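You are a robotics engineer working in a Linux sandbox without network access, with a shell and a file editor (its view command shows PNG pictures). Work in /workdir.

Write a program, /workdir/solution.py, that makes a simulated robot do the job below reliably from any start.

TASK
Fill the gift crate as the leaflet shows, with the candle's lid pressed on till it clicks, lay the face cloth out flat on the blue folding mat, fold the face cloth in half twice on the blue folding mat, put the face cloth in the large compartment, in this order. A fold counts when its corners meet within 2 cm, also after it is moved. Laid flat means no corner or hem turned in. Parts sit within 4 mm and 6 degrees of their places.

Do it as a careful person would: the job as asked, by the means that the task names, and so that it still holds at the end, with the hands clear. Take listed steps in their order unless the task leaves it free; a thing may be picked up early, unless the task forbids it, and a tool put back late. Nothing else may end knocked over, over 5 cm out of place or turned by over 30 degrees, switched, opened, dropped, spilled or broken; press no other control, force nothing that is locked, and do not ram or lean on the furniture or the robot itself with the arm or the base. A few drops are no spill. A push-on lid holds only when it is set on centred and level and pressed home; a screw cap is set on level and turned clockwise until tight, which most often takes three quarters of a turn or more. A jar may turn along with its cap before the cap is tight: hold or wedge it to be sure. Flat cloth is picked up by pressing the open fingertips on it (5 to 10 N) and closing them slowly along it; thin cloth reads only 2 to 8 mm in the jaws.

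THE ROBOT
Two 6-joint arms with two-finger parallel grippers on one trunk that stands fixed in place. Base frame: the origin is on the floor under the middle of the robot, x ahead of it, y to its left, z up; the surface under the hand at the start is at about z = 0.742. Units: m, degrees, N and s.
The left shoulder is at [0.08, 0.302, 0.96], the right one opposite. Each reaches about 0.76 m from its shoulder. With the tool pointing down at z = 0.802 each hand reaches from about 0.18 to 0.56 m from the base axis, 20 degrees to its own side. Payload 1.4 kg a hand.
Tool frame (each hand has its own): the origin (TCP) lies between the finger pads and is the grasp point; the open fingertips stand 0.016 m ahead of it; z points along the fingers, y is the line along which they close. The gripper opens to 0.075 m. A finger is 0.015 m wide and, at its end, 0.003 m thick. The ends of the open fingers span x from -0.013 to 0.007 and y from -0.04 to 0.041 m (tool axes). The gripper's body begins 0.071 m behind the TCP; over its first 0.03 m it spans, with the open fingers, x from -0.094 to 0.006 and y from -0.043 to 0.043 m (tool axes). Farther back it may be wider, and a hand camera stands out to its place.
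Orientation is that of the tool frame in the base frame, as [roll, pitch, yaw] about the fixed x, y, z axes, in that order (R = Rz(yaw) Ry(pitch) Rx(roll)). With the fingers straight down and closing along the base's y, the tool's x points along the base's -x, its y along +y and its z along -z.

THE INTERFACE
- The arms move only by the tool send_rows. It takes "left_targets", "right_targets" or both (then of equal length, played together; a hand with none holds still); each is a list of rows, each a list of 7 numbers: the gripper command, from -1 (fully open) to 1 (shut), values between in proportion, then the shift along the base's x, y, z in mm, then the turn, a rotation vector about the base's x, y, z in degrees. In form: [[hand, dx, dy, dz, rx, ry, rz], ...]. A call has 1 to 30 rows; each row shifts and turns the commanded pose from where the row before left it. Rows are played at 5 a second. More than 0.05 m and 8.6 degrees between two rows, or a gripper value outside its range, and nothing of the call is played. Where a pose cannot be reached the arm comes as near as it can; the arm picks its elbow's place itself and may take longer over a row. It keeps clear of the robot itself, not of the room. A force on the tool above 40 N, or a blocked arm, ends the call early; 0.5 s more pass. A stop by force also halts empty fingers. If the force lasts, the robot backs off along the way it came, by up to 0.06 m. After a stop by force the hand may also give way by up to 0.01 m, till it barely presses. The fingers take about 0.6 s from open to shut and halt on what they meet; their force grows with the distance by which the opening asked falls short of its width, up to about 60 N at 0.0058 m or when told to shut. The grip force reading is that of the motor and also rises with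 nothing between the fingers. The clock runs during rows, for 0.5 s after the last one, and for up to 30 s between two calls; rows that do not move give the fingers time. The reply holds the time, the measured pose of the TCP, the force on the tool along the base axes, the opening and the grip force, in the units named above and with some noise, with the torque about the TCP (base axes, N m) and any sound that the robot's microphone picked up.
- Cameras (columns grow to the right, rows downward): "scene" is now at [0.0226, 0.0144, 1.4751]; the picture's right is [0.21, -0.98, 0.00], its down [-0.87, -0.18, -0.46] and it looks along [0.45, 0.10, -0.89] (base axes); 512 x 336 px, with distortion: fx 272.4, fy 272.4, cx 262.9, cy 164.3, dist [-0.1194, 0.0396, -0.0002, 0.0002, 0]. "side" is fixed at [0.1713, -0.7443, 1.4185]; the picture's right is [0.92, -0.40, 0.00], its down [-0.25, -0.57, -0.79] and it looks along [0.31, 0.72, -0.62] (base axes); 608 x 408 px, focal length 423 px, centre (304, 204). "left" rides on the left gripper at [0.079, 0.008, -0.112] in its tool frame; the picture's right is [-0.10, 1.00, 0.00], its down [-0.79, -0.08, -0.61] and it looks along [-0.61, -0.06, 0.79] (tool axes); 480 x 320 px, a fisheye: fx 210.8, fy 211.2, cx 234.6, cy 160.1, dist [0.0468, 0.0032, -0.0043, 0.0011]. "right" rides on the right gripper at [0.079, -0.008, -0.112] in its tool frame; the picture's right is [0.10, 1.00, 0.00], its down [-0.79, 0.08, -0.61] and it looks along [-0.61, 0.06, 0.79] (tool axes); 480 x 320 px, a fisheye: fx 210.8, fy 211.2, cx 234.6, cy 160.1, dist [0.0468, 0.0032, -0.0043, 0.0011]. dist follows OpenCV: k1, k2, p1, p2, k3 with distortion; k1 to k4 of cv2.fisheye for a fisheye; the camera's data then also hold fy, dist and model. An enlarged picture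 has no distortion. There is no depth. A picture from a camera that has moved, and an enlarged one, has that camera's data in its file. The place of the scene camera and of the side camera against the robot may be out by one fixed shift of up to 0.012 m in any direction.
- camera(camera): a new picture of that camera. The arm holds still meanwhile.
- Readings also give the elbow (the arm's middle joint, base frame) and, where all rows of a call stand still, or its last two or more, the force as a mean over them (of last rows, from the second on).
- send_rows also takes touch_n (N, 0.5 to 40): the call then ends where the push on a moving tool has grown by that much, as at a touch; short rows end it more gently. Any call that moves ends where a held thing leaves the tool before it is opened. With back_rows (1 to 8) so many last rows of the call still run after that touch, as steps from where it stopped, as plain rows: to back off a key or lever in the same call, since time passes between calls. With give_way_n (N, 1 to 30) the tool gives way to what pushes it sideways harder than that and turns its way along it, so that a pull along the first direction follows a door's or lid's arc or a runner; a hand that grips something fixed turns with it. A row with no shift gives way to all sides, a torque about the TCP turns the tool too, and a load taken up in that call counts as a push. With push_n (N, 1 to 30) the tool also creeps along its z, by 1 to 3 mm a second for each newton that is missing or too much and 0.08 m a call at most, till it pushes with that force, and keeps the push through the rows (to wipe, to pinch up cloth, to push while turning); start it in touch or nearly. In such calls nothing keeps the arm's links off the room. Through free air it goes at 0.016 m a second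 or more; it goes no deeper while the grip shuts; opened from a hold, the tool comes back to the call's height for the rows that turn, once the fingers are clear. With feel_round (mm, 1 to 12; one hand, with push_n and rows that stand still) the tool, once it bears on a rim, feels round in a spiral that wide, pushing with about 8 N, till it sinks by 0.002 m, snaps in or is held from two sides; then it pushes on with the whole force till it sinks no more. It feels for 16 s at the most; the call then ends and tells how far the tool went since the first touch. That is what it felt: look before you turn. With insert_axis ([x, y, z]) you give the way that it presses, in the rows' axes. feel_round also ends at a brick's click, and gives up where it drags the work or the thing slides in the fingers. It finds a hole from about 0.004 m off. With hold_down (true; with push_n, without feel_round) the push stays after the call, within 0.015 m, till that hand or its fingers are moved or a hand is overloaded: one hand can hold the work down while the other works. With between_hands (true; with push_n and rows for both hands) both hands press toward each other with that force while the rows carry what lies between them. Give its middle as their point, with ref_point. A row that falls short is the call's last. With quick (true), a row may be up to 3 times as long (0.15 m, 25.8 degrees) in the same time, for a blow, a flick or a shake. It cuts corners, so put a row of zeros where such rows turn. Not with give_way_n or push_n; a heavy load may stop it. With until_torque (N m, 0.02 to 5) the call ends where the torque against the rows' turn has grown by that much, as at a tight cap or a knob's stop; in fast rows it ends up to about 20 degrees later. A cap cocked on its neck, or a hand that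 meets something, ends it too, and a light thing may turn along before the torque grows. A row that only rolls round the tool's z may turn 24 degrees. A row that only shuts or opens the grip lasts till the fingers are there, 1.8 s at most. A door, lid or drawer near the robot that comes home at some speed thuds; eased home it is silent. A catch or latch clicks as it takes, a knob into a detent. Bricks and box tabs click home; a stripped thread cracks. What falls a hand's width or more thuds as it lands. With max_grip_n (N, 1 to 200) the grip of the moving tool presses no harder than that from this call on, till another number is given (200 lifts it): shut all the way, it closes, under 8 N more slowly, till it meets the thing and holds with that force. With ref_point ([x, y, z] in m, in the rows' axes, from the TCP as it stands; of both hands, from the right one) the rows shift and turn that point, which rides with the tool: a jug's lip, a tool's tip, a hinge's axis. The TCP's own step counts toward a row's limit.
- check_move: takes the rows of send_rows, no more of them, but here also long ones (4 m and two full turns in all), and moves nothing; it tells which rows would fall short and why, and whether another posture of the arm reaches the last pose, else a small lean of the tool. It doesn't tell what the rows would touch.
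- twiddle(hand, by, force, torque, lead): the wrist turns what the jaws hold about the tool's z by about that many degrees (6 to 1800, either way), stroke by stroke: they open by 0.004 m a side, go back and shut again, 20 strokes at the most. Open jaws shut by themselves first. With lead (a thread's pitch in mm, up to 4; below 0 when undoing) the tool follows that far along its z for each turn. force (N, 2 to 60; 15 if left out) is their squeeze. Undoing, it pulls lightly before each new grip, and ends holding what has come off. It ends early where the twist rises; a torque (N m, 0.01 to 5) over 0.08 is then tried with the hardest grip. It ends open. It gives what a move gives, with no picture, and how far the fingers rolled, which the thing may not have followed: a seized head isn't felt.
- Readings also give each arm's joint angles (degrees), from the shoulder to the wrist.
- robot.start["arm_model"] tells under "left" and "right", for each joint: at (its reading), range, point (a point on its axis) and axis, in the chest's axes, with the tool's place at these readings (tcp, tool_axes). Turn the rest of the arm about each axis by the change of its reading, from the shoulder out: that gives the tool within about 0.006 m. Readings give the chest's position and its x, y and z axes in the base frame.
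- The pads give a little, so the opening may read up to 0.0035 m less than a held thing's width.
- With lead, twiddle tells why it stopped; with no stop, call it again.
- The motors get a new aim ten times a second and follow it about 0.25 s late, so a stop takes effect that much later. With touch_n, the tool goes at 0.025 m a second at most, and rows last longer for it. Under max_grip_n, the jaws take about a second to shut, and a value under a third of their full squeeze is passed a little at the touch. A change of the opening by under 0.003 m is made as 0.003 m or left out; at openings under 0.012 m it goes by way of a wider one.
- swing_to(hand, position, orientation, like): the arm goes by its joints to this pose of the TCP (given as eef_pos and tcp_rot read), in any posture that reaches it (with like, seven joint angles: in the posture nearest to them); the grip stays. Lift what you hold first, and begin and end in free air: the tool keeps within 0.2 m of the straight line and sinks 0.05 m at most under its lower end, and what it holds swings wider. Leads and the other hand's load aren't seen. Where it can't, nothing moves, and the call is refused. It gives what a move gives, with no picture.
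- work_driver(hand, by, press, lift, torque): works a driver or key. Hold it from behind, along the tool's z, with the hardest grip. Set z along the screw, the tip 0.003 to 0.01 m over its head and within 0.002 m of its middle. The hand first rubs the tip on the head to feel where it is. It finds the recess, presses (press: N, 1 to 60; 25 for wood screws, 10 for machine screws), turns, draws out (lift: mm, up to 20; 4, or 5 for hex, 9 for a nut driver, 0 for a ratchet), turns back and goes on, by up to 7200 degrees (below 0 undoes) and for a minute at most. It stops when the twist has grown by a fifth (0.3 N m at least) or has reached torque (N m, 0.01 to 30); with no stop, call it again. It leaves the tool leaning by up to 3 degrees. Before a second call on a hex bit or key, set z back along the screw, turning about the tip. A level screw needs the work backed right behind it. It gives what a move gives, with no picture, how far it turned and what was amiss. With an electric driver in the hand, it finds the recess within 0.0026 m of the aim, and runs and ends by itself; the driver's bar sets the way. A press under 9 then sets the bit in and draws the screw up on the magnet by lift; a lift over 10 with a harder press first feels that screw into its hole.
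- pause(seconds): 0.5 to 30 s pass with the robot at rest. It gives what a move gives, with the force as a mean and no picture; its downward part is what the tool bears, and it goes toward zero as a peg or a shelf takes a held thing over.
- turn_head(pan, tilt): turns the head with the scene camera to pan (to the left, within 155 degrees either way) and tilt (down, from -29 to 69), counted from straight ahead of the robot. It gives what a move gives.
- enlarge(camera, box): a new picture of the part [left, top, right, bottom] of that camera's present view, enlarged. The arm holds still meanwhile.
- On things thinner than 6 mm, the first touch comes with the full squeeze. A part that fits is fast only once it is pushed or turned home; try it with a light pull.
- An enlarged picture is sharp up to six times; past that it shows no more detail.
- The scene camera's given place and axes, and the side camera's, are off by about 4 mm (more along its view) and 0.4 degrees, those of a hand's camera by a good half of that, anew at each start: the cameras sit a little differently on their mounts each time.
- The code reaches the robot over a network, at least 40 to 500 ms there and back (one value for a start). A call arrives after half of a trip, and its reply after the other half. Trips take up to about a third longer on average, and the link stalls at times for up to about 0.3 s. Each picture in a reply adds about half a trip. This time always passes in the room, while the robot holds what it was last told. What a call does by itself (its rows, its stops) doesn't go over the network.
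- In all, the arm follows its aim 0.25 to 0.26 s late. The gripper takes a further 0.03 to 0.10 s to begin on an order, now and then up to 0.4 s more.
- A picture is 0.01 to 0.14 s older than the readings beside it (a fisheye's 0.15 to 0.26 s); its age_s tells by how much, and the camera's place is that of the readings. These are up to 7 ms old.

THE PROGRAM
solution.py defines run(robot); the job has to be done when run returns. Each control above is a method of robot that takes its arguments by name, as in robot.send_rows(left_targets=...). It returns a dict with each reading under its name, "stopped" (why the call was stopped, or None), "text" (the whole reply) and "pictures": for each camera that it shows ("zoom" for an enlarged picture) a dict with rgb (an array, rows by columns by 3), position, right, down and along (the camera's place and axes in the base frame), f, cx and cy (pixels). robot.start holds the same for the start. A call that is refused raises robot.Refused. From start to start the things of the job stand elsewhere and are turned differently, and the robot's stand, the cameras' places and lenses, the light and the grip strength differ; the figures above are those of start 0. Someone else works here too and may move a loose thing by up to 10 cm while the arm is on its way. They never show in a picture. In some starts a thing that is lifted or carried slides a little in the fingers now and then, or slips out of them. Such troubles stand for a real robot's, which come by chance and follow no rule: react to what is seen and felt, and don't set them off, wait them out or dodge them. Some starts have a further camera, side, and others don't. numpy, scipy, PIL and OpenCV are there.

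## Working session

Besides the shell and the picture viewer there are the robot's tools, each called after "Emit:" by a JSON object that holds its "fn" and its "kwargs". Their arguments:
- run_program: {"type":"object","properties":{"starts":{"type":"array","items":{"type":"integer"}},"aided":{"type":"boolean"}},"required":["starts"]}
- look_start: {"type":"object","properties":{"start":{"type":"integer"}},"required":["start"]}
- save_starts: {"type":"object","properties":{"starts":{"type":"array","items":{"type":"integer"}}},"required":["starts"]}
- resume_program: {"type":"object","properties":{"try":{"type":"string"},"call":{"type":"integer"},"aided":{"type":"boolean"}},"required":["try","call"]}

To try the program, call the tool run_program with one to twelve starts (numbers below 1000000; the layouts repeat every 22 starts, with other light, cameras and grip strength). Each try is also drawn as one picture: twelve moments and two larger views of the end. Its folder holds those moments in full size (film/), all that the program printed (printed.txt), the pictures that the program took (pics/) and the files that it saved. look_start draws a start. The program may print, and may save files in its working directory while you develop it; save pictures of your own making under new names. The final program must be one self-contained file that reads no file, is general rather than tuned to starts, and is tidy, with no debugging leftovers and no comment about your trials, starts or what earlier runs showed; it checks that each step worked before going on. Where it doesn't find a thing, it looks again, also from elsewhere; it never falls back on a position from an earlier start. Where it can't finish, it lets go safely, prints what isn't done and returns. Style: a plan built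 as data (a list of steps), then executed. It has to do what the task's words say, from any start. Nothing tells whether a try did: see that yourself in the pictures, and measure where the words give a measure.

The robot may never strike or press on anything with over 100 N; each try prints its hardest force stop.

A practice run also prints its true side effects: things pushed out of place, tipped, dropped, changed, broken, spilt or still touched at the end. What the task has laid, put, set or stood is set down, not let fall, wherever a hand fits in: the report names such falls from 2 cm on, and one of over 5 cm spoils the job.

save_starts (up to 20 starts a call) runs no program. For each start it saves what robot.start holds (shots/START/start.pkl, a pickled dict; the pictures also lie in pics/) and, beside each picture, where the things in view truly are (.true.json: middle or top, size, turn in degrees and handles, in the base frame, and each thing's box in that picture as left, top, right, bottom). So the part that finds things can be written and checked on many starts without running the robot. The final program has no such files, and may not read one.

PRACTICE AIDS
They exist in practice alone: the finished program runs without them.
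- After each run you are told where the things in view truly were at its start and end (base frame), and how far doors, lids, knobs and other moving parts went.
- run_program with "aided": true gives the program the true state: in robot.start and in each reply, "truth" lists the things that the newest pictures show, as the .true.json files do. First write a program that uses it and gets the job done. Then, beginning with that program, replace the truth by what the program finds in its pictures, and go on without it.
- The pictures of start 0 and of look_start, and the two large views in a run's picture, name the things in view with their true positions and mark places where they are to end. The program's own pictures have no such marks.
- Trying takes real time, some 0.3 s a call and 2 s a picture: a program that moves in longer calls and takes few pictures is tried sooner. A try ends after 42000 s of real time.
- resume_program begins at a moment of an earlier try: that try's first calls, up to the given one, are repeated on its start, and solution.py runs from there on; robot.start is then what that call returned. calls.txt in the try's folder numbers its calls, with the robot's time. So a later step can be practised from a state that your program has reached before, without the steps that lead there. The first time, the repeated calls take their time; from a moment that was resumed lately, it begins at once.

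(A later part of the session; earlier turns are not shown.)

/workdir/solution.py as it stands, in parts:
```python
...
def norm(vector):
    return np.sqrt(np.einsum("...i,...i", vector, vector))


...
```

```bash
cd /workdir/dev && timeout 550 python3 mockc.py 0 0 1 3 13 2>&1 | tail -24 | cut -c1-200
```

```text
0.056 0 [0.38  0.065] l 2.0 -97/-5/-20>-61/0/-5 | l 1.4 2/-5/10>-49/0/17 | l 1.2 144/-5/25>-125/29/25, r 1.0 -144/-5/25>135/14/17 g84 | l 1.9 48/-8/25>-35/20/10, r 1.8 -45/-8/17>35/20/10 g75 | l 0.6 -
-0.006 1 [ 0.48  -0.085] l 0.7 11/-5/10>45/0/40, r 1.0 -133/-5/2>-44/0/25 g84 | l 1.9 -9/-5/10>-61/14/17 | l 0.9 144/-5/2>-125/29/40, r 1.6 -144/-5/-5>125/14/25 g45 | l 1.2 50/-8/40>-34/29/10, r 2.5 -
0.006 3 [0.43  0.115] l 0.4 -123/-5/10>-89/0/2 | l 1.7 -2/-5/10>-51/14/17 | l 1.3 144/-5/-5>-125/14/25, r 1.2 -141/-5/2>125/14/25 g51 | l 2.2 50/-8/25>-24/10/2, r 1.6 -54/-8/25>35/20/10 g102 | l 0.5 -
-0.014 13 [ 0.53  -0.085] l 0.9 25/-5/25>55/0/40, r 0.9 -119/-5/17>-55/0/32 g81 | l 2.1 37/-5/25>-3/14/25 | l 1.1 144/-5/2>-125/29/47, r 1.8 -144/-5/-5>115/14/32 g45 | l 1.7 54/-8/47>-25/29/10, r 5.2 
```

Emit:
{"fn": "run_program", "kwargs": {"starts": [1058,1059,1060,1061,1062,1063,1064,1065,1066,1067,1068,1069]}}

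```text
start 1058: the program ran to its end; ended at 599 s after 347 calls; force stops 0; side effects: none; picture: runs/052_start1058/film.png
truly, at the start (base frame, m): crate divider middle [0.449, -0.425, 0.771], turned 16.0 degrees; cork insert middle [0.763, -0.239, 0.753], turned -32.0 degrees; shower gel bottle middle [0.683, 0.18, 0.781], turned -94.0 degrees; lotion bottle middle [0.539, 0.352, 0.781], turned -173.0 degrees; lip balm stick middle [0.556, 0.415, 0.774], turned 67.0 degrees; bath salts jar middle [0.701, 0.359, 0.771], turned -90.0 degrees; travel candle middle [0.635, 0.474, 0.762], turned -21.0 degrees; candle lid middle [0.501, 0.478, 0.746], turned -23.0 degrees; face cloth middle [0.382, 0.375, 0.761], its own corners [[0.411, 0.445, 0.748], [0.327, 0.389, 0.743], [0.354, 0.234, 0.745], [0.475, 0.428, 0.744]], 33% lying open; blue folding mat top [0.48, 0.065, 0.742], turned -90.0 degrees; large compartment top [0.445, -0.23, 0.745], turned -90.0 degrees; gift crate middle [0.48, -0.23, 0.763], turned -90.0 degrees
truly, at the end (base frame, m): crate divider middle [0.546, -0.231, 0.772], turned 90.0 degrees; cork insert middle [0.585, -0.23, 0.759], turned -90.0 degrees; shower gel bottle middle [0.586, -0.156, 0.799], turned -163.0 degrees; lotion bottle middle [0.586, -0.192, 0.799], turned 96.0 degrees; lip balm stick middle [0.586, -0.222, 0.792], turned -4.0 degrees; bath salts jar middle [0.586, -0.255, 0.789], turned -170.0 degrees; travel candle middle [0.586, -0.298, 0.78], turned -132.0 degrees; candle lid middle [0.586, -0.298, 0.801], turned -84.0 degrees; face cloth middle [0.441, -0.236, 0.758], its own corners [[0.397, -0.154, 0.749], [0.39, -0.164, 0.766], [0.404, -0.156, 0.761], [0.405, -0.154, 0.754]],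 27% lying open; blue folding mat top [0.48, 0.065, 0.742], turned -90.0 degrees; large compartment top [0.445, -0.23, 0.745], turned -90.0 degrees; divider holder middle [0.449, -0.425, 0.748], turned 16.0 degrees; gift crate middle [0.48, -0.23, 0.763], turned -90.0 degrees
All steps are done.

start 1059: the program ran to its end; ended at 565 s after 360 calls; force stops 0; side effects: none; picture: runs/052_start1059/film.png
truly, at the start (base frame, m): crate divider middle [0.36, -0.335, 0.771], turned 7.0 degrees; cork insert middle [0.632, -0.236, 0.753], turned -86.0 degrees; shower gel bottle middle [0.53, 0.546, 0.781], turned -115.0 degrees; lotion bottle middle [0.652, 0.186, 0.781], turned -167.0 degrees; lip balm stick middle [0.662, 0.047, 0.774], turned 157.0 degrees; bath salts jar middle [0.465, 0.551, 0.771], turned 179.0 degrees; travel candle middle [0.49, 0.371, 0.762], turned -37.0 degrees; candle lid middle [0.644, 0.48, 0.746], turned -135.0 degrees; face cloth middle [0.331, 0.354, 0.763], its own corners [[0.355, 0.427, 0.743], [0.283, 0.362, 0.743], [0.308, 0.214, 0.745], [0.428, 0.409, 0.745]], 33% lying open; blue folding mat top [0.43, 0.115, 0.742], turned -90.0 degrees; large compartment top [0.395, -0.18, 0.745], turned -90.0 degrees; divider holder middle [0.36, -0.335, 0.748], turned 7.0 degrees; gift crate middle [0.43, -0.18, 0.763], turned -90.0 degrees
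truly, at the end (base frame, m): crate divider middle [0.495, -0.181, 0.772], turned 90.0 degrees; cork insert middle [0.535, -0.181, 0.759], turned -90.0 degrees; shower gel bottle middle [0.536, -0.107, 0.799], turned 156.0 degrees; lotion bottle middle [0.536, -0.143, 0.799], turned 133.0 degrees; lip balm stick middle [0.536, -0.172, 0.792], turned 97.0 degrees; bath salts jar middle [0.536, -0.205, 0.789], turned 109.0 degrees; travel candle middle [0.536, -0.249, 0.78], turned -107.0 degrees; candle lid middle [0.536, -0.249, 0.801], turned 173.0 degrees; face cloth middle [0.383, -0.187, 0.759], its own corners [[0.347, -0.104, 0.749], [0.349, -0.108, 0.77], [0.357, -0.102, 0.76], [0.356, -0.1, 0.749]], 26% lying open; blue folding mat top [0.43, 0.115, 0.742], turned -90.0 degrees; large compartment top [0.395, -0.181, 0.745], turned -90.0 degrees; divider holder middle [0.36, -0.336, 0.748], turned 8.0 degrees; gift crate middle [0.43, -0.181, 0.763], turned -90.0 degrees
insert: the insert is no longer where it was
All steps are done.

start 1060: the program ran to its end; ended at 698 s after 461 calls; force stops 0; side effects: none; picture: runs/052_start1060/film.png
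truly, at the start (base frame, m): crate divider middle [0.415, -0.34, 0.771], turned 13.0 degrees; cork insert middle [0.642, -0.291, 0.753], turned 92.0 degrees; shower gel bottle middle [0.642, 0.187, 0.781], turned -109.0 degrees; lotion bottle middle [0.687, 0.447, 0.781], turned 56.0 degrees; lip balm stick middle [0.506, 0.582, 0.774], turned 130.0 degrees; bath salts jar middle [0.635, 0.273, 0.771], turned 27.0 degrees; travel candle middle [0.491, 0.372, 0.762], turned 54.0 degrees; candle lid middle [0.652, 0.387, 0.746], turned 9.0 degrees; face cloth middle [0.321, 0.353, 0.763], its own corners [[0.355, 0.423, 0.743], [0.277, 0.366, 0.743], [0.286, 0.217, 0.745], [0.427, 0.383, 0.745]], 32% lying open; blue folding mat top [0.43, 0.115, 0.742], turned -90.0 degrees; large compartment top [0.395, -0.18, 0.745], turned -90.0 degrees; gift crate middle [0.43, -0.18, 0.763], turned -90.0 degrees; divider holder middle [0.415, -0.34, 0.748], turned 13.0 degrees
truly, at the end (base frame, m): crate divider middle [0.498, -0.188, 0.772], turned 89.0 degrees; cork insert middle [0.536, -0.187, 0.759], turned -91.0 degrees; shower gel bottle middle [0.538, -0.113, 0.799], turned -179.0 degrees; lotion bottle middle [0.537, -0.148, 0.799], turned -26.0 degrees; lip balm stick middle [0.537, -0.179, 0.792], turned 20.0 degrees; bath salts jar middle [0.536, -0.211, 0.789], turned -15.0 degrees; travel candle middle [0.536, -0.255, 0.78], turned -47.0 degrees; candle lid middle [0.536, -0.255, 0.801], turned -33.0 degrees; face cloth middle [0.377, -0.186, 0.759], its own corners [[0.324, -0.118, 0.749], [0.328, -0.109, 0.764], [0.332, -0.106, 0.758], [0.331, -0.107, 0.749]], 26% lying open; blue folding mat top [0.43, 0.115, 0.742], turned -90.0 degrees; large compartment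 top [0.397, -0.186, 0.745], turned -91.0 degrees; divider holder middle [0.415, -0.34, 0.748], turned 13.0 degrees; gift crate middle [0.432, -0.186, 0.763], turned -91.0 degrees
divider: the divider did not go in
All steps are done.

start 1061: the program ran to its end; ended at 1373 s after 682 calls; force stops 0; side effects: none; picture: runs/052_start1061/film.png
truly, at the start (base frame, m): crate divider middle [0.431, -0.557, 0.771], turned 18.0 degrees; cork insert middle [0.651, -0.485, 0.753], turned 31.0 degrees; shower gel bottle middle [0.52, 0.181, 0.781], turned -59.0 degrees; lotion bottle middle [0.526, 0.246, 0.781], turned 22.0 degrees; lip balm stick middle [0.532, 0.124, 0.774], turned 76.0 degrees; bath salts jar middle [0.586, 0.14, 0.771], turned -144.0 degrees; travel candle middle [0.46, 0.131, 0.762], turned -120.0 degrees; candle lid middle [0.451, 0.233, 0.746], turned -2.0 degrees; face cloth middle [0.263, 0.195, 0.761], its own corners [[0.291, 0.268, 0.747], [0.21, 0.211, 0.743], [0.222, 0.062, 0.745], [0.36, 0.241, 0.745]], 33% lying open; blue folding mat top [0.38, -0.085, 0.742], turned -90.0 degrees; large compartment top [0.345, -0.38, 0.745], turned -90.0 degrees; gift crate middle [0.38, -0.38, 0.763], turned -90.0 degrees
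truly, at the end (base frame, m): crate divider middle [0.445, -0.379, 0.772], turned -90.0 degrees; cork insert middle [0.483, -0.38, 0.759], turned -89.0 degrees; shower gel bottle middle [0.483, -0.305, 0.799], turned -146.0 degrees; lotion bottle middle [0.483, -0.341, 0.799], turned -58.0 degrees; lip balm stick middle [0.484, -0.372, 0.792], turned 28.0 degrees; bath salts jar middle [0.485, -0.406, 0.789], turned 78.0 degrees; travel candle middle [0.486, -0.449, 0.78], turned 169.0 degrees; candle lid middle [0.486, -0.449, 0.801], turned -132.0 degrees; face cloth middle [0.341, -0.378, 0.758], its own corners [[0.279, -0.31, 0.754], [0.278, -0.312, 0.749], [0.275, -0.322, 0.764], [0.282, -0.306, 0.761]], 27% lying open; blue folding mat top [0.38, -0.085, 0.742], turned -90.0 degrees; large compartment top [0.345, -0.38, 0.745], turned -90.0 degrees; gift crate middle [0.38, -0.38, 0.763], turned -90.0 degrees; divider holder middle [0.432, -0.559, 0.748], turned 18.0 degrees; purple ribbon spool middle [0.338, 0.845, 0.77], turned -90.0 degrees; spool holder middle [0.39, 0.845, 0.747], turned 0.0 degrees
Could not fold the face cloth in half again: the corners of the face cloth do not meet
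face cloth: the jaws did not get the layers that they should
face cloth: the jaws did not get the layers that they should
face cloth: it is no longer where it was
Could not lay the face cloth out flat on the mat: the face cloth does not come out flat
face cloth: the jaws did not get the layers that they should
All steps are done.

start 1062: the program ran to its end; ended at 692 s after 422 calls; force stops 0; side effects: none; picture: runs/052_start1062/film.png
truly, at the start (base frame, m): crate divider middle [0.491, -0.414, 0.771], turned -17.0 degrees; cork insert middle [0.766, -0.209, 0.753], turned -171.0 degrees; shower gel bottle middle [0.643, 0.303, 0.781], turned -177.0 degrees; lotion bottle middle [0.716, 0.438, 0.781], turned -16.0 degrees; lip balm stick middle [0.533, 0.373, 0.774], turned -174.0 degrees; bath salts jar middle [0.697, 0.184, 0.771], turned -45.0 degrees; travel candle middle [0.556, 0.29, 0.762], turned -104.0 degrees; candle lid middle [0.702, 0.284, 0.746], turned -54.0 degrees; face cloth middle [0.365, 0.35, 0.763], its own corners [[0.411, 0.401, 0.743], [0.32, 0.369, 0.743], [0.309, 0.222, 0.743], [0.469, 0.378, 0.744]], 31% lying open; blue folding mat top [0.48, 0.065, 0.742], turned -90.0 degrees; large compartment top [0.445, -0.23, 0.745], turned -90.0 degrees; gift crate middle [0.48, -0.23, 0.763], turned -90.0 degrees
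truly, at the end (base frame, m): crate divider middle [0.548, -0.231, 0.772], turned 90.0 degrees; cork insert middle [0.588, -0.231, 0.759], turned -90.0 degrees; shower gel bottle middle [0.588, -0.157, 0.799], turned 94.0 degrees; lotion bottle middle [0.589, -0.193, 0.799], turned -117.0 degrees; lip balm stick middle [0.588, -0.223, 0.792], turned 98.0 degrees; bath salts jar middle [0.588, -0.256, 0.789], turned -115.0 degrees; travel candle middle [0.589, -0.299, 0.78], turned 168.0 degrees; candle lid middle [0.589, -0.299, 0.801], turned -105.0 degrees; face cloth middle [0.443, -0.234, 0.759], its own corners [[0.405, -0.155, 0.749], [0.396, -0.156, 0.764], [0.413, -0.148, 0.763], [0.413, -0.151, 0.753]], 27% lying open; blue folding mat top [0.48, 0.065, 0.742], turned -90.0 degrees; large compartment top [0.448, -0.23, 0.745], turned -90.0 degrees; divider holder middle [0.491, -0.414, 0.748], turned -17.0 degrees; gift crate middle [0.483, -0.23, 0.763], turned -90.0 degrees
insert: the insert has shifted too far in the jaws
insert: a hand was stopped on its way: stopped in row 6 (right hand): the held thing left the tool; the commanded pose is now the measured one
lid: the lid is no longer where it was
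All steps are done.

start 1063: the program ran to its end; ended at 696 s after 435 calls; force stops 0; side effects: none; picture: runs/052_start1063/film.png
truly, at the start (base frame, m): crate divider middle [0.467, -0.516, 0.771], turned 16.0 degrees; cork insert middle [0.721, -0.439, 0.753], turned -53.0 degrees; shower gel bottle middle [0.657, 0.296, 0.781], turned 41.0 degrees; lotion bottle middle [0.585, 0.409, 0.781], turned 53.0 degrees; lip balm stick middle [0.567, 0.256, 0.774], turned -76.0 degrees; bath salts jar middle [0.603, 0.209, 0.771], turned 86.0 degrees; travel candle middle [0.696, 0.026, 0.762], turned -3.0 degrees; candle lid middle [0.526, 0.198, 0.746], turned 0.0 degrees; face cloth middle [0.367, 0.273, 0.762], its own corners [[0.399, 0.346, 0.743], [0.318, 0.29, 0.743], [0.327, 0.138, 0.743], [0.47, 0.311, 0.744]], 33% lying open; blue folding mat top [0.48, -0.035, 0.742], turned -90.0 degrees; large compartment top [0.445, -0.33, 0.745], turned -90.0 degrees; gift crate middle [0.48, -0.33, 0.763], turned -90.0 degrees
truly, at the end (base frame, m): crate divider middle [0.545, -0.327, 0.772], turned -90.0 degrees; cork insert middle [0.585, -0.328, 0.759], turned -90.0 degrees; shower gel bottle middle [0.586, -0.254, 0.799], turned -38.0 degrees; lotion bottle middle [0.586, -0.289, 0.799], turned 168.0 degrees; lip balm stick middle [0.586, -0.319, 0.792], turned -146.0 degrees; bath salts jar middle [0.586, -0.353, 0.789], turned 17.0 degrees; travel candle middle [0.587, -0.397, 0.78], turned -72.0 degrees; candle lid middle [0.587, -0.397, 0.801], turned -19.0 degrees; face cloth middle [0.441, -0.333, 0.76], its own corners [[0.397, -0.272, 0.762], [0.38, -0.27, 0.781], [0.387, -0.258, 0.774], [0.391, -0.262, 0.767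]], 26% lying open; blue folding mat top [0.48, -0.035, 0.742], turned -90.0 degrees; large compartment top [0.445, -0.328, 0.745], turned -90.0 degrees; divider holder middle [0.468, -0.517, 0.748], turned 16.0 degrees; gift crate middle [0.48, -0.328, 0.763], turned -90.0 degrees
insert: a hand was stopped on its way: stopped in row 10 (right hand): the held thing left the tool; the commanded pose is now the measured one
lotion: a hand was stopped on its way: stopped in row 4 (right hand): the held thing left the tool; the commanded pose is now the measured one
lotion: a hand was stopped on its way: stopped in row 10 (right hand): the held thing left the tool; the commanded pose is now the measured one
All steps are done.

start 1064: the program ran to its end; ended at 670 s after 351 calls; force stops 0; side effects: none; picture: runs/052_start1064/film.png
truly, at the start (base frame, m): crate divider middle [0.357, -0.397, 0.771], turned -17.0 degrees; cork insert middle [0.623, -0.045, 0.754], turned -89.0 degrees; shower gel bottle middle [0.52, 0.392, 0.781], turned -69.0 degrees; lotion bottle middle [0.432, 0.498, 0.781], turned -128.0 degrees; lip balm stick middle [0.631, 0.284, 0.774], turned -153.0 degrees; bath salts jar middle [0.499, 0.302, 0.771], turned 121.0 degrees; travel candle middle [0.334, 0.51, 0.762], turned 164.0 degrees; candle lid middle [0.569, 0.304, 0.746], turned -107.0 degrees; face cloth middle [0.335, 0.345, 0.761], its own corners [[0.353, 0.419, 0.745], [0.28, 0.351, 0.743], [0.327, 0.204, 0.745], [0.426, 0.41, 0.744]], 34% lying open; blue folding mat top [0.43, 0.065, 0.742], turned -90.0 degrees; large compartment top [0.395, -0.23, 0.745], turned -90.0 degrees; gift crate middle [0.43, -0.23, 0.763], turned -90.0 degrees
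truly, at the end (base frame, m): crate divider middle [0.496, -0.233, 0.772], turned 90.0 degrees; cork insert middle [0.536, -0.231, 0.759], turned -90.0 degrees; shower gel bottle middle [0.537, -0.156, 0.799], turned -159.0 degrees; lotion bottle middle [0.537, -0.191, 0.799], turned 132.0 degrees; lip balm stick middle [0.536, -0.221, 0.792], turned 136.0 degrees; bath salts jar middle [0.536, -0.255, 0.789], turned 89.0 degrees; travel candle middle [0.536, -0.299, 0.78], turned 43.0 degrees; candle lid middle [0.536, -0.299, 0.801], turned -138.0 degrees; face cloth middle [0.391, -0.237, 0.758], its own corners [[0.346, -0.164, 0.749], [0.341, -0.166, 0.77], [0.35, -0.154, 0.759], [0.349, -0.155, 0.753]], 26% lying open; blue folding mat top [0.43, 0.065, 0.742], turned -90.0 degrees; large compartment top [0.396, -0.231, 0.745], turned -90.0 degrees; divider holder middle [0.357, -0.397, 0.748], turned -17.0 degrees; gift crate middle [0.431, -0.232, 0.763], turned -90.0 degrees
insert: a hand was stopped on its way: stopped in row 5 (right hand): the held thing left the tool; the commanded pose is now the measured one
All steps are done.

start 1065: the program ran to its end; ended at 599 s after 318 calls; force stops 0; side effects: none; picture: runs/052_start1065/film.png
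truly, at the start (base frame, m): crate divider middle [0.441, -0.428, 0.771], turned 5.0 degrees; cork insert middle [0.747, -0.381, 0.753], turned -156.0 degrees; shower gel bottle middle [0.566, 0.204, 0.781], turned -168.0 degrees; lotion bottle middle [0.656, 0.24, 0.781], turned 2.0 degrees; lip balm stick middle [0.513, 0.265, 0.774], turned 69.0 degrees; bath salts jar middle [0.589, 0.319, 0.771], turned -40.0 degrees; travel candle middle [0.424, 0.47, 0.762], turned 136.0 degrees; candle lid middle [0.688, 0.123, 0.746], turned -75.0 degrees; face cloth middle [0.386, 0.272, 0.761], its own corners [[0.414, 0.344, 0.748], [0.332, 0.286, 0.743], [0.359, 0.132, 0.745], [0.481, 0.324, 0.745]], 34% lying open; blue folding mat top [0.48, 0.015, 0.742], turned -90.0 degrees; large compartment top [0.445, -0.28, 0.745], turned -90.0 degrees; gift crate middle [0.48, -0.28, 0.763], turned -90.0 degrees
truly, at the end (base frame, m): crate divider middle [0.546, -0.281, 0.772], turned 90.0 degrees; cork insert middle [0.585, -0.281, 0.759], turned -90.0 degrees; shower gel bottle middle [0.586, -0.206, 0.799], turned 132.0 degrees; lotion bottle middle [0.586, -0.243, 0.799], turned -69.0 degrees; lip balm stick middle [0.586, -0.273, 0.792], turned -8.0 degrees; bath salts jar middle [0.586, -0.306, 0.789], turned -90.0 degrees; travel candle middle [0.586, -0.349, 0.78], turned 37.0 degrees; candle lid middle [0.586, -0.349, 0.801], turned -85.0 degrees; face cloth middle [0.446, -0.276, 0.758], its own corners [[0.39, -0.202, 0.749], [0.394, -0.21, 0.77], [0.407, -0.197, 0.76], [0.393, -0.197, 0.753]], 27% lying open; blue folding mat top [0.48, 0.015, 0.742], turned -90.0 degrees; large compartment top [0.445, -0.28, 0.745], turned -90.0 degrees; divider holder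 middle [0.441, -0.428, 0.748], turned 5.0 degrees; gift crate middle [0.48, -0.28, 0.763], turned -90.0 degrees
All steps are done.

start 1066: the program ran to its end; ended at 790 s after 403 calls; force stops 0; side effects: none; picture: runs/052_start1066/film.png
truly, at the start (base frame, m): crate divider middle [0.47, -0.513, 0.771], turned -11.0 degrees; cork insert middle [0.757, -0.342, 0.753], turned -124.0 degrees; shower gel bottle middle [0.688, 0.084, 0.781], turned -81.0 degrees; lotion bottle middle [0.603, 0.291, 0.781], turned 101.0 degrees; lip balm stick middle [0.694, -0.013, 0.774], turned 128.0 degrees; bath salts jar middle [0.577, 0.389, 0.771], turned 108.0 degrees; travel candle middle [0.544, 0.177, 0.762], turned -53.0 degrees; candle lid middle [0.662, 0.281, 0.746], turned 7.0 degrees; face cloth middle [0.364, 0.276, 0.763], its own corners [[0.399, 0.346, 0.743], [0.321, 0.289, 0.743], [0.329, 0.142, 0.743], [0.469, 0.309, 0.745]], 32% lying open; blue folding mat top [0.48, -0.035, 0.742], turned -90.0 degrees; large compartment top [0.445, -0.33, 0.745], turned -90.0 degrees; gift crate middle [0.48, -0.33, 0.763], turned -90.0 degrees
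truly, at the end (base frame, m): crate divider middle [0.545, -0.329, 0.772], turned -90.0 degrees; cork insert middle [0.585, -0.329, 0.759], turned -90.0 degrees; shower gel bottle middle [0.586, -0.255, 0.799], turned -152.0 degrees; lotion bottle middle [0.586, -0.291, 0.799], turned 20.0 degrees; lip balm stick middle [0.586, -0.321, 0.792], turned 110.0 degrees; bath salts jar middle [0.586, -0.353, 0.789], turned 18.0 degrees; travel candle middle [0.586, -0.398, 0.78], turned -130.0 degrees; candle lid middle [0.586, -0.398, 0.801], turned -21.0 degrees; face cloth middle [0.441, -0.336, 0.758], its own corners [[0.398, -0.262, 0.749], [0.397, -0.262, 0.77], [0.397, -0.252, 0.758], [0.399, -0.252, 0.751]], 26% lying open; blue folding mat top [0.48, -0.035, 0.742], turned -90.0 degrees; large compartment top [0.445, -0.329, 0.745], turned -90.0 degrees; divider holder middle [0.47, -0.511, 0.748], turned -10.0 degrees; gift crate middle [0.48, -0.329, 0.763], turned -90.0 degrees
insert: a hand was stopped on its way: stopped in row 12 (right hand): the held thing left the tool; the commanded pose is now the measured one
insert: the insert is no longer where it was
candle: a hand was stopped on its way: stopped in row 5 (right hand): the held thing left the tool; the commanded pose is now the measured one
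All steps are done.

start 1067: the program ran to its end; ended at 591 s after 344 calls; force stops 0; side effects: none; picture: runs/052_start1067/film.png
truly, at the start (base frame, m): crate divider middle [0.389, -0.351, 0.771], turned -16.0 degrees; cork insert middle [0.607, -0.3, 0.753], turned -108.0 degrees; shower gel bottle middle [0.416, 0.379, 0.781], turned -177.0 degrees; lotion bottle middle [0.516, 0.439, 0.781], turned -166.0 degrees; lip balm stick middle [0.634, 0.148, 0.774], turned 74.0 degrees; bath salts jar middle [0.549, 0.366, 0.771], turned 94.0 degrees; travel candle middle [0.607, 0.088, 0.762], turned -170.0 degrees; candle lid middle [0.392, 0.579, 0.746], turned -100.0 degrees; face cloth middle [0.287, 0.366, 0.76], its own corners [[0.31, 0.438, 0.744], [0.231, 0.379, 0.743], [0.264, 0.222, 0.745], [0.383, 0.428, 0.744]], 35% lying open; blue folding mat top [0.38, 0.115, 0.742], turned -90.0 degrees; large compartment top [0.345, -0.18, 0.745], turned -90.0 degrees; divider holder middle [0.389, -0.351, 0.748], turned -16.0 degrees; gift crate middle [0.38, -0.18, 0.763], turned -90.0 degrees
truly, at the end (base frame, m): crate divider middle [0.446, -0.182, 0.772], turned 90.0 degrees; cork insert middle [0.486, -0.181, 0.759], turned -90.0 degrees; shower gel bottle middle [0.486, -0.106, 0.799], turned 94.0 degrees; lotion bottle middle [0.486, -0.142, 0.799], turned 104.0 degrees; lip balm stick middle [0.486, -0.173, 0.792], turned 13.0 degrees; bath salts jar middle [0.486, -0.205, 0.789], turned 82.0 degrees; travel candle middle [0.486, -0.25, 0.78], turned 159.0 degrees; candle lid middle [0.486, -0.25, 0.801], turned -169.0 degrees; face cloth middle [0.334, -0.183, 0.758], its own corners [[0.292, -0.103,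 0.749], [0.287, -0.108, 0.763], [0.301, -0.1, 0.76], [0.297, -0.099, 0.753]], 26% lying open; blue folding mat top [0.38, 0.115, 0.742], turned -90.0 degrees; large compartment top [0.346, -0.181, 0.745], turned -90.0 degrees; divider holder middle [0.389, -0.35, 0.748], turned -16.0 degrees; gift crate middle [0.381, -0.181, 0.763], turned -90.0 degrees
bath salts: the bath salts is no longer where it was
All steps are done.

start 1068: the program ran to its end; ended at 570 s after 335 calls; force stops 0; side effects: none; picture: runs/052_start1068/film.png
truly, at the start (base frame, m): crate divider middle [0.447, -0.521, 0.771], turned -8.0 degrees; cork insert middle [0.686, -0.339, 0.753], turned 105.0 degrees; shower gel bottle middle [0.441, 0.378, 0.781], turned -121.0 degrees; lotion bottle middle [0.64, 0.155, 0.781], turned -164.0 degrees; lip balm stick middle [0.505, 0.224, 0.774], turned 20.0 degrees; bath salts jar middle [0.554, 0.254, 0.771], turned -170.0 degrees; travel candle middle [0.624, 0.378, 0.762], turned -57.0 degrees; candle lid middle [0.585, 0.179, 0.746], turned -90.0 degrees; face cloth middle [0.379, 0.256, 0.761], its own corners [[0.405, 0.329, 0.745], [0.327, 0.268, 0.743], [0.358, 0.115, 0.745], [0.478, 0.307, 0.745]], 33% lying open; blue folding mat top [0.43, -0.035, 0.742], turned -90.0 degrees; large compartment top [0.395, -0.33, 0.745], turned -90.0 degrees; gift crate middle [0.43, -0.33, 0.763], turned -90.0 degrees
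truly, at the end (base frame, m): crate divider middle [0.495, -0.329, 0.772], turned -90.0 degrees; cork insert middle [0.535, -0.33, 0.759], turned -90.0 degrees; shower gel bottle middle [0.536, -0.255, 0.799], turned 139.0 degrees; lotion bottle middle [0.535, -0.291, 0.799], turned 118.0 degrees; lip balm stick middle [0.536, -0.321, 0.792], turned -63.0 degrees; bath salts jar middle [0.536, -0.354, 0.789], turned 151.0 degrees; travel candle middle [0.536, -0.398, 0.78], turned -166.0 degrees; candle lid middle [0.536, -0.398, 0.801], turned 120.0 degrees; face cloth middle [0.394, -0.329, 0.758], its own corners [[0.332, -0.255, 0.749], [0.335, -0.267, 0.768], [0.348, -0.255, 0.762], [0.334, -0.255, 0.755]], 27% lying open; blue folding mat top [0.43, -0.035, 0.742], turned -90.0 degrees; large compartment top [0.395, -0.33, 0.745], turned -90.0 degrees; divider holder middle [0.447, -0.522, 0.748], turned -7.0 degrees; gift crate middle [0.43, -0.33, 0.763], turned -90.0 degrees
All steps are done.

start 1069: the program ran to its end; ended at 2317 s after 1132 calls; force stops 0; side effects: none; picture: runs/052_start1069/film.png
truly, at the start (base frame, m): crate divider middle [0.524, -0.565, 0.771], turned -5.0 degrees; cork insert middle [0.786, -0.465, 0.753], turned -167.0 degrees; shower gel bottle middle [0.522, 0.387, 0.781], turned -131.0 degrees; lotion bottle middle [0.713, 0.278, 0.781], turned 52.0 degrees; lip balm stick middle [0.703, 0.21, 0.774], turned 68.0 degrees; bath salts jar middle [0.656, 0.131, 0.771], turned -142.0 degrees; travel candle middle [0.592, 0.277, 0.762], turned -68.0 degrees; candle lid middle [0.719, -0.077, 0.746], turned -7.0 degrees; face cloth middle [0.48, 0.156, 0.761], its own corners [[0.507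, 0.229, 0.747], [0.427, 0.169, 0.743], [0.452, 0.016, 0.745], [0.577, 0.206, 0.747]], 34% lying open; blue folding mat top [0.53, -0.085, 0.742], turned -90.0 degrees; large compartment top [0.495, -0.38, 0.745], turned -90.0 degrees; gift crate middle [0.53, -0.38, 0.763], turned -90.0 degrees
truly, at the end (base frame, m): crate divider middle [0.568, -0.409, 0.772], turned 88.0 degrees; cork insert middle [0.606, -0.409, 0.759], turned -93.0 degrees; shower gel bottle middle [0.61, -0.335, 0.799], turned 132.0 degrees; lotion bottle middle [0.609, -0.37, 0.799], turned 78.0 degrees; lip balm stick middle [0.606, -0.401, 0.792], turned -30.0 degrees; bath salts jar middle [0.606, -0.434, 0.789], turned 147.0 degrees; travel candle middle [0.604, -0.479, 0.78], turned 173.0 degrees; candle lid middle [0.604, -0.479, 0.801], turned -56.0 degrees; face cloth middle [0.464, -0.4, 0.758], its own corners [[0.434, -0.324, 0.749], [0.421, -0.329, 0.768], [0.424, -0.317, 0.756], [0.42, -0.317, 0.749]], 26% lying open; blue folding mat top [0.53, -0.085, 0.742], turned -90.0 degrees; large compartment top [0.467, -0.405, 0.745], turned -92.0 degrees; gift crate middle [0.502, -0.406, 0.763], turned -92.0 degrees; divider holder middle [0.524, -0.564, 0.748], turned -4.0 degrees
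lotion: a hand was stopped on its way: stopped in row 7 (right hand): the held thing left the tool; the commanded pose is now the measured one
candle: the insert is no longer where it was
lid: the right hand was stopped: stopped in row 7 (right hand): the held thing left the tool; the commanded pose is now the measured one
lid: there is no way to take the lid as it lies
lid: there is no way to take the lid as it lies
lid: there is no way to take the lid as it lies
lid: there is no way to take the lid as it lies
lid: there is no way to take the lid as it lies
Could not press the lid on the candle till it clicks: the lid does not sit in its place
Could not press the lid on the candle till it clicks: the lid does not sit in its place
lid: the lid has shifted too far in the jaws
lid: the jaws did not close on the lid
Could not press the lid on the candle till it clicks: the jaws did not close on the lid
lid: the jaws did not close on the lid
Could not fold the face cloth in half: the corners of the face cloth do not meet
face cloth: the jaws did not get the layers that they should
Could not fold the face cloth in half: the corners of the face cloth do not meet
face cloth: the jaws did not get the layers that they should
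face cloth: stopped in row 6 (left hand): the held thing left the tool; the commanded pose is now the measured one
All steps are done.
```

```bash
cd /workdir && cp solution.py dev/fallback_052.py && cp -r src src_052 && cat > dev/corn.py <<'E'
import sys, numpy as np, itertools
D={1058:[[0.397, -0.154, 0.749], [0.39, -0.164, 0.766], [0.404, -0.156, 0.761], [0.405, -0.154, 0.754]],
1059:[[0.347, -0.104, 0.749], [0.349, -0.108, 0.77], [0.357, -0.102, 0.76], [0.356, -0.1, 0.749]],
1060:[[0.324, -0.118, 0.749], [0.328, -0.109, 0.764], [0.332, -0.106, 0.758], [0.331, -0.107, 0.749]],
1061:[[0.279, -0.31, 0.754], [0.278, -0.312, 0.749], [0.275, -0.322, 0.764], [0.282, -0.306, 0.761]],
1062:[[0.405, -0.155, 0.749], [0.396, -0.156, 0.764], [0.413, -0.148, 0.763], [0.413, -0.151, 0.753]],
1063:[[0.397, -0.272, 0.762], [0.38, -0.27, 0.781], [0.387, -0.258, 0.774], [0.391, -0.262, 0.767]],
1064:[[0.346, -0.164, 0.749], [0.341, -0.166, 0.77], [0.35, -0.154, 0.759], [0.349, -0.155, 0.753]],
1065:[[0.39, -0.202, 0.749], [0.394, -0.21, 0.77], [0.407, -0.197, 0.76], [0.393, -0.197, 0.753]],
1066:[[0.398, -0.262, 0.749], [0.397, -0.262, 0.77], [0.397, -0.252, 0.758], [0.399, -0.252, 0.751]],
1067:[[0.292, -0.103, 0.749], [0.287, -0.108, 0.763], [0.301, -0.1, 0.76], [0.297, -0.099, 0.753]],
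1068:[[0.332, -0.255, 0.749], [0.335, -0.267, 0.768], [0.348, -0.255, 0.762], [0.334, -0.255, 0.755]],
1069:[[0.434, -0.324, 0.749], [0.421, -0.329, 0.768], [0.424, -0.317, 0.756], [0.42, -0.317, 0.749]]}
O=[]
for s,c in D.items():
    c=np.array(c)*1000; P=list(itertools.combinations(range(4),2)); o=c[np.argsort(c[:,2],kind='stable')]; O.append((o-o[0])[1:,:2])
    print(s,'plan %.1f'%max(np.linalg.norm((c[i]-c[j])[:2]) for i,j in P),'3D %.1f'%max(np.linalg.norm(c[i]-c[j]) for i,j in P),'dz',np.ptp(c[:,2]).round(),O[-1].round().astype(int).tolist())
print(np.mean(O,0).round(1).tolist())
E
python3 dev/corn.py
```

```text
1058 plan 18.0 3D 21.7 dz 17.0 [[8, 0], [7, -2], [-7, -10]]
1059 plan 10.6 3D 23.5 dz 21.0 [[9, 4], [10, 2], [2, -4]]
1060 plan 14.4 3D 17.9 dz 15.0 [[7, 11], [8, 12], [4, 9]]
1061 plan 17.5 3D 18.3 dz 15.0 [[1, 2], [4, 6], [-3, -10]]
1062 plan 18.8 3D 20.9 dz 15.0 [[8, 4], [8, 7], [-9, -1]]
1063 plan 17.2 3D 25.6 dz 19.0 [[-6, 10], [-10, 14], [-17, 2]]
1064 plan 15.0 3D 21.8 dz 21.0 [[3, 9], [4, 10], [-5, -2]]
1065 plan 18.4 3D 22.8 dz 21.0 [[3, 5], [17, 5], [4, -8]]
1066 plan 10.2 3D 21.6 dz 21.0 [[1, 10], [-1, 10], [-1, 0]]
1067 plan 16.1 3D 16.8 dz 14.0 [[5, 4], [9, 3], [-5, -5]]
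1068 plan 17.7 3D 22.7 dz 19.0 [[2, 0], [16, 0], [3, -12]]
1069 plan 15.7 3D 23.6 dz 19.0 [[-14, 7], [-10, 7], [-13, -5]]
[[2.2, 5.5], [5.2, 6.2], [-3.9, -3.8]]
```

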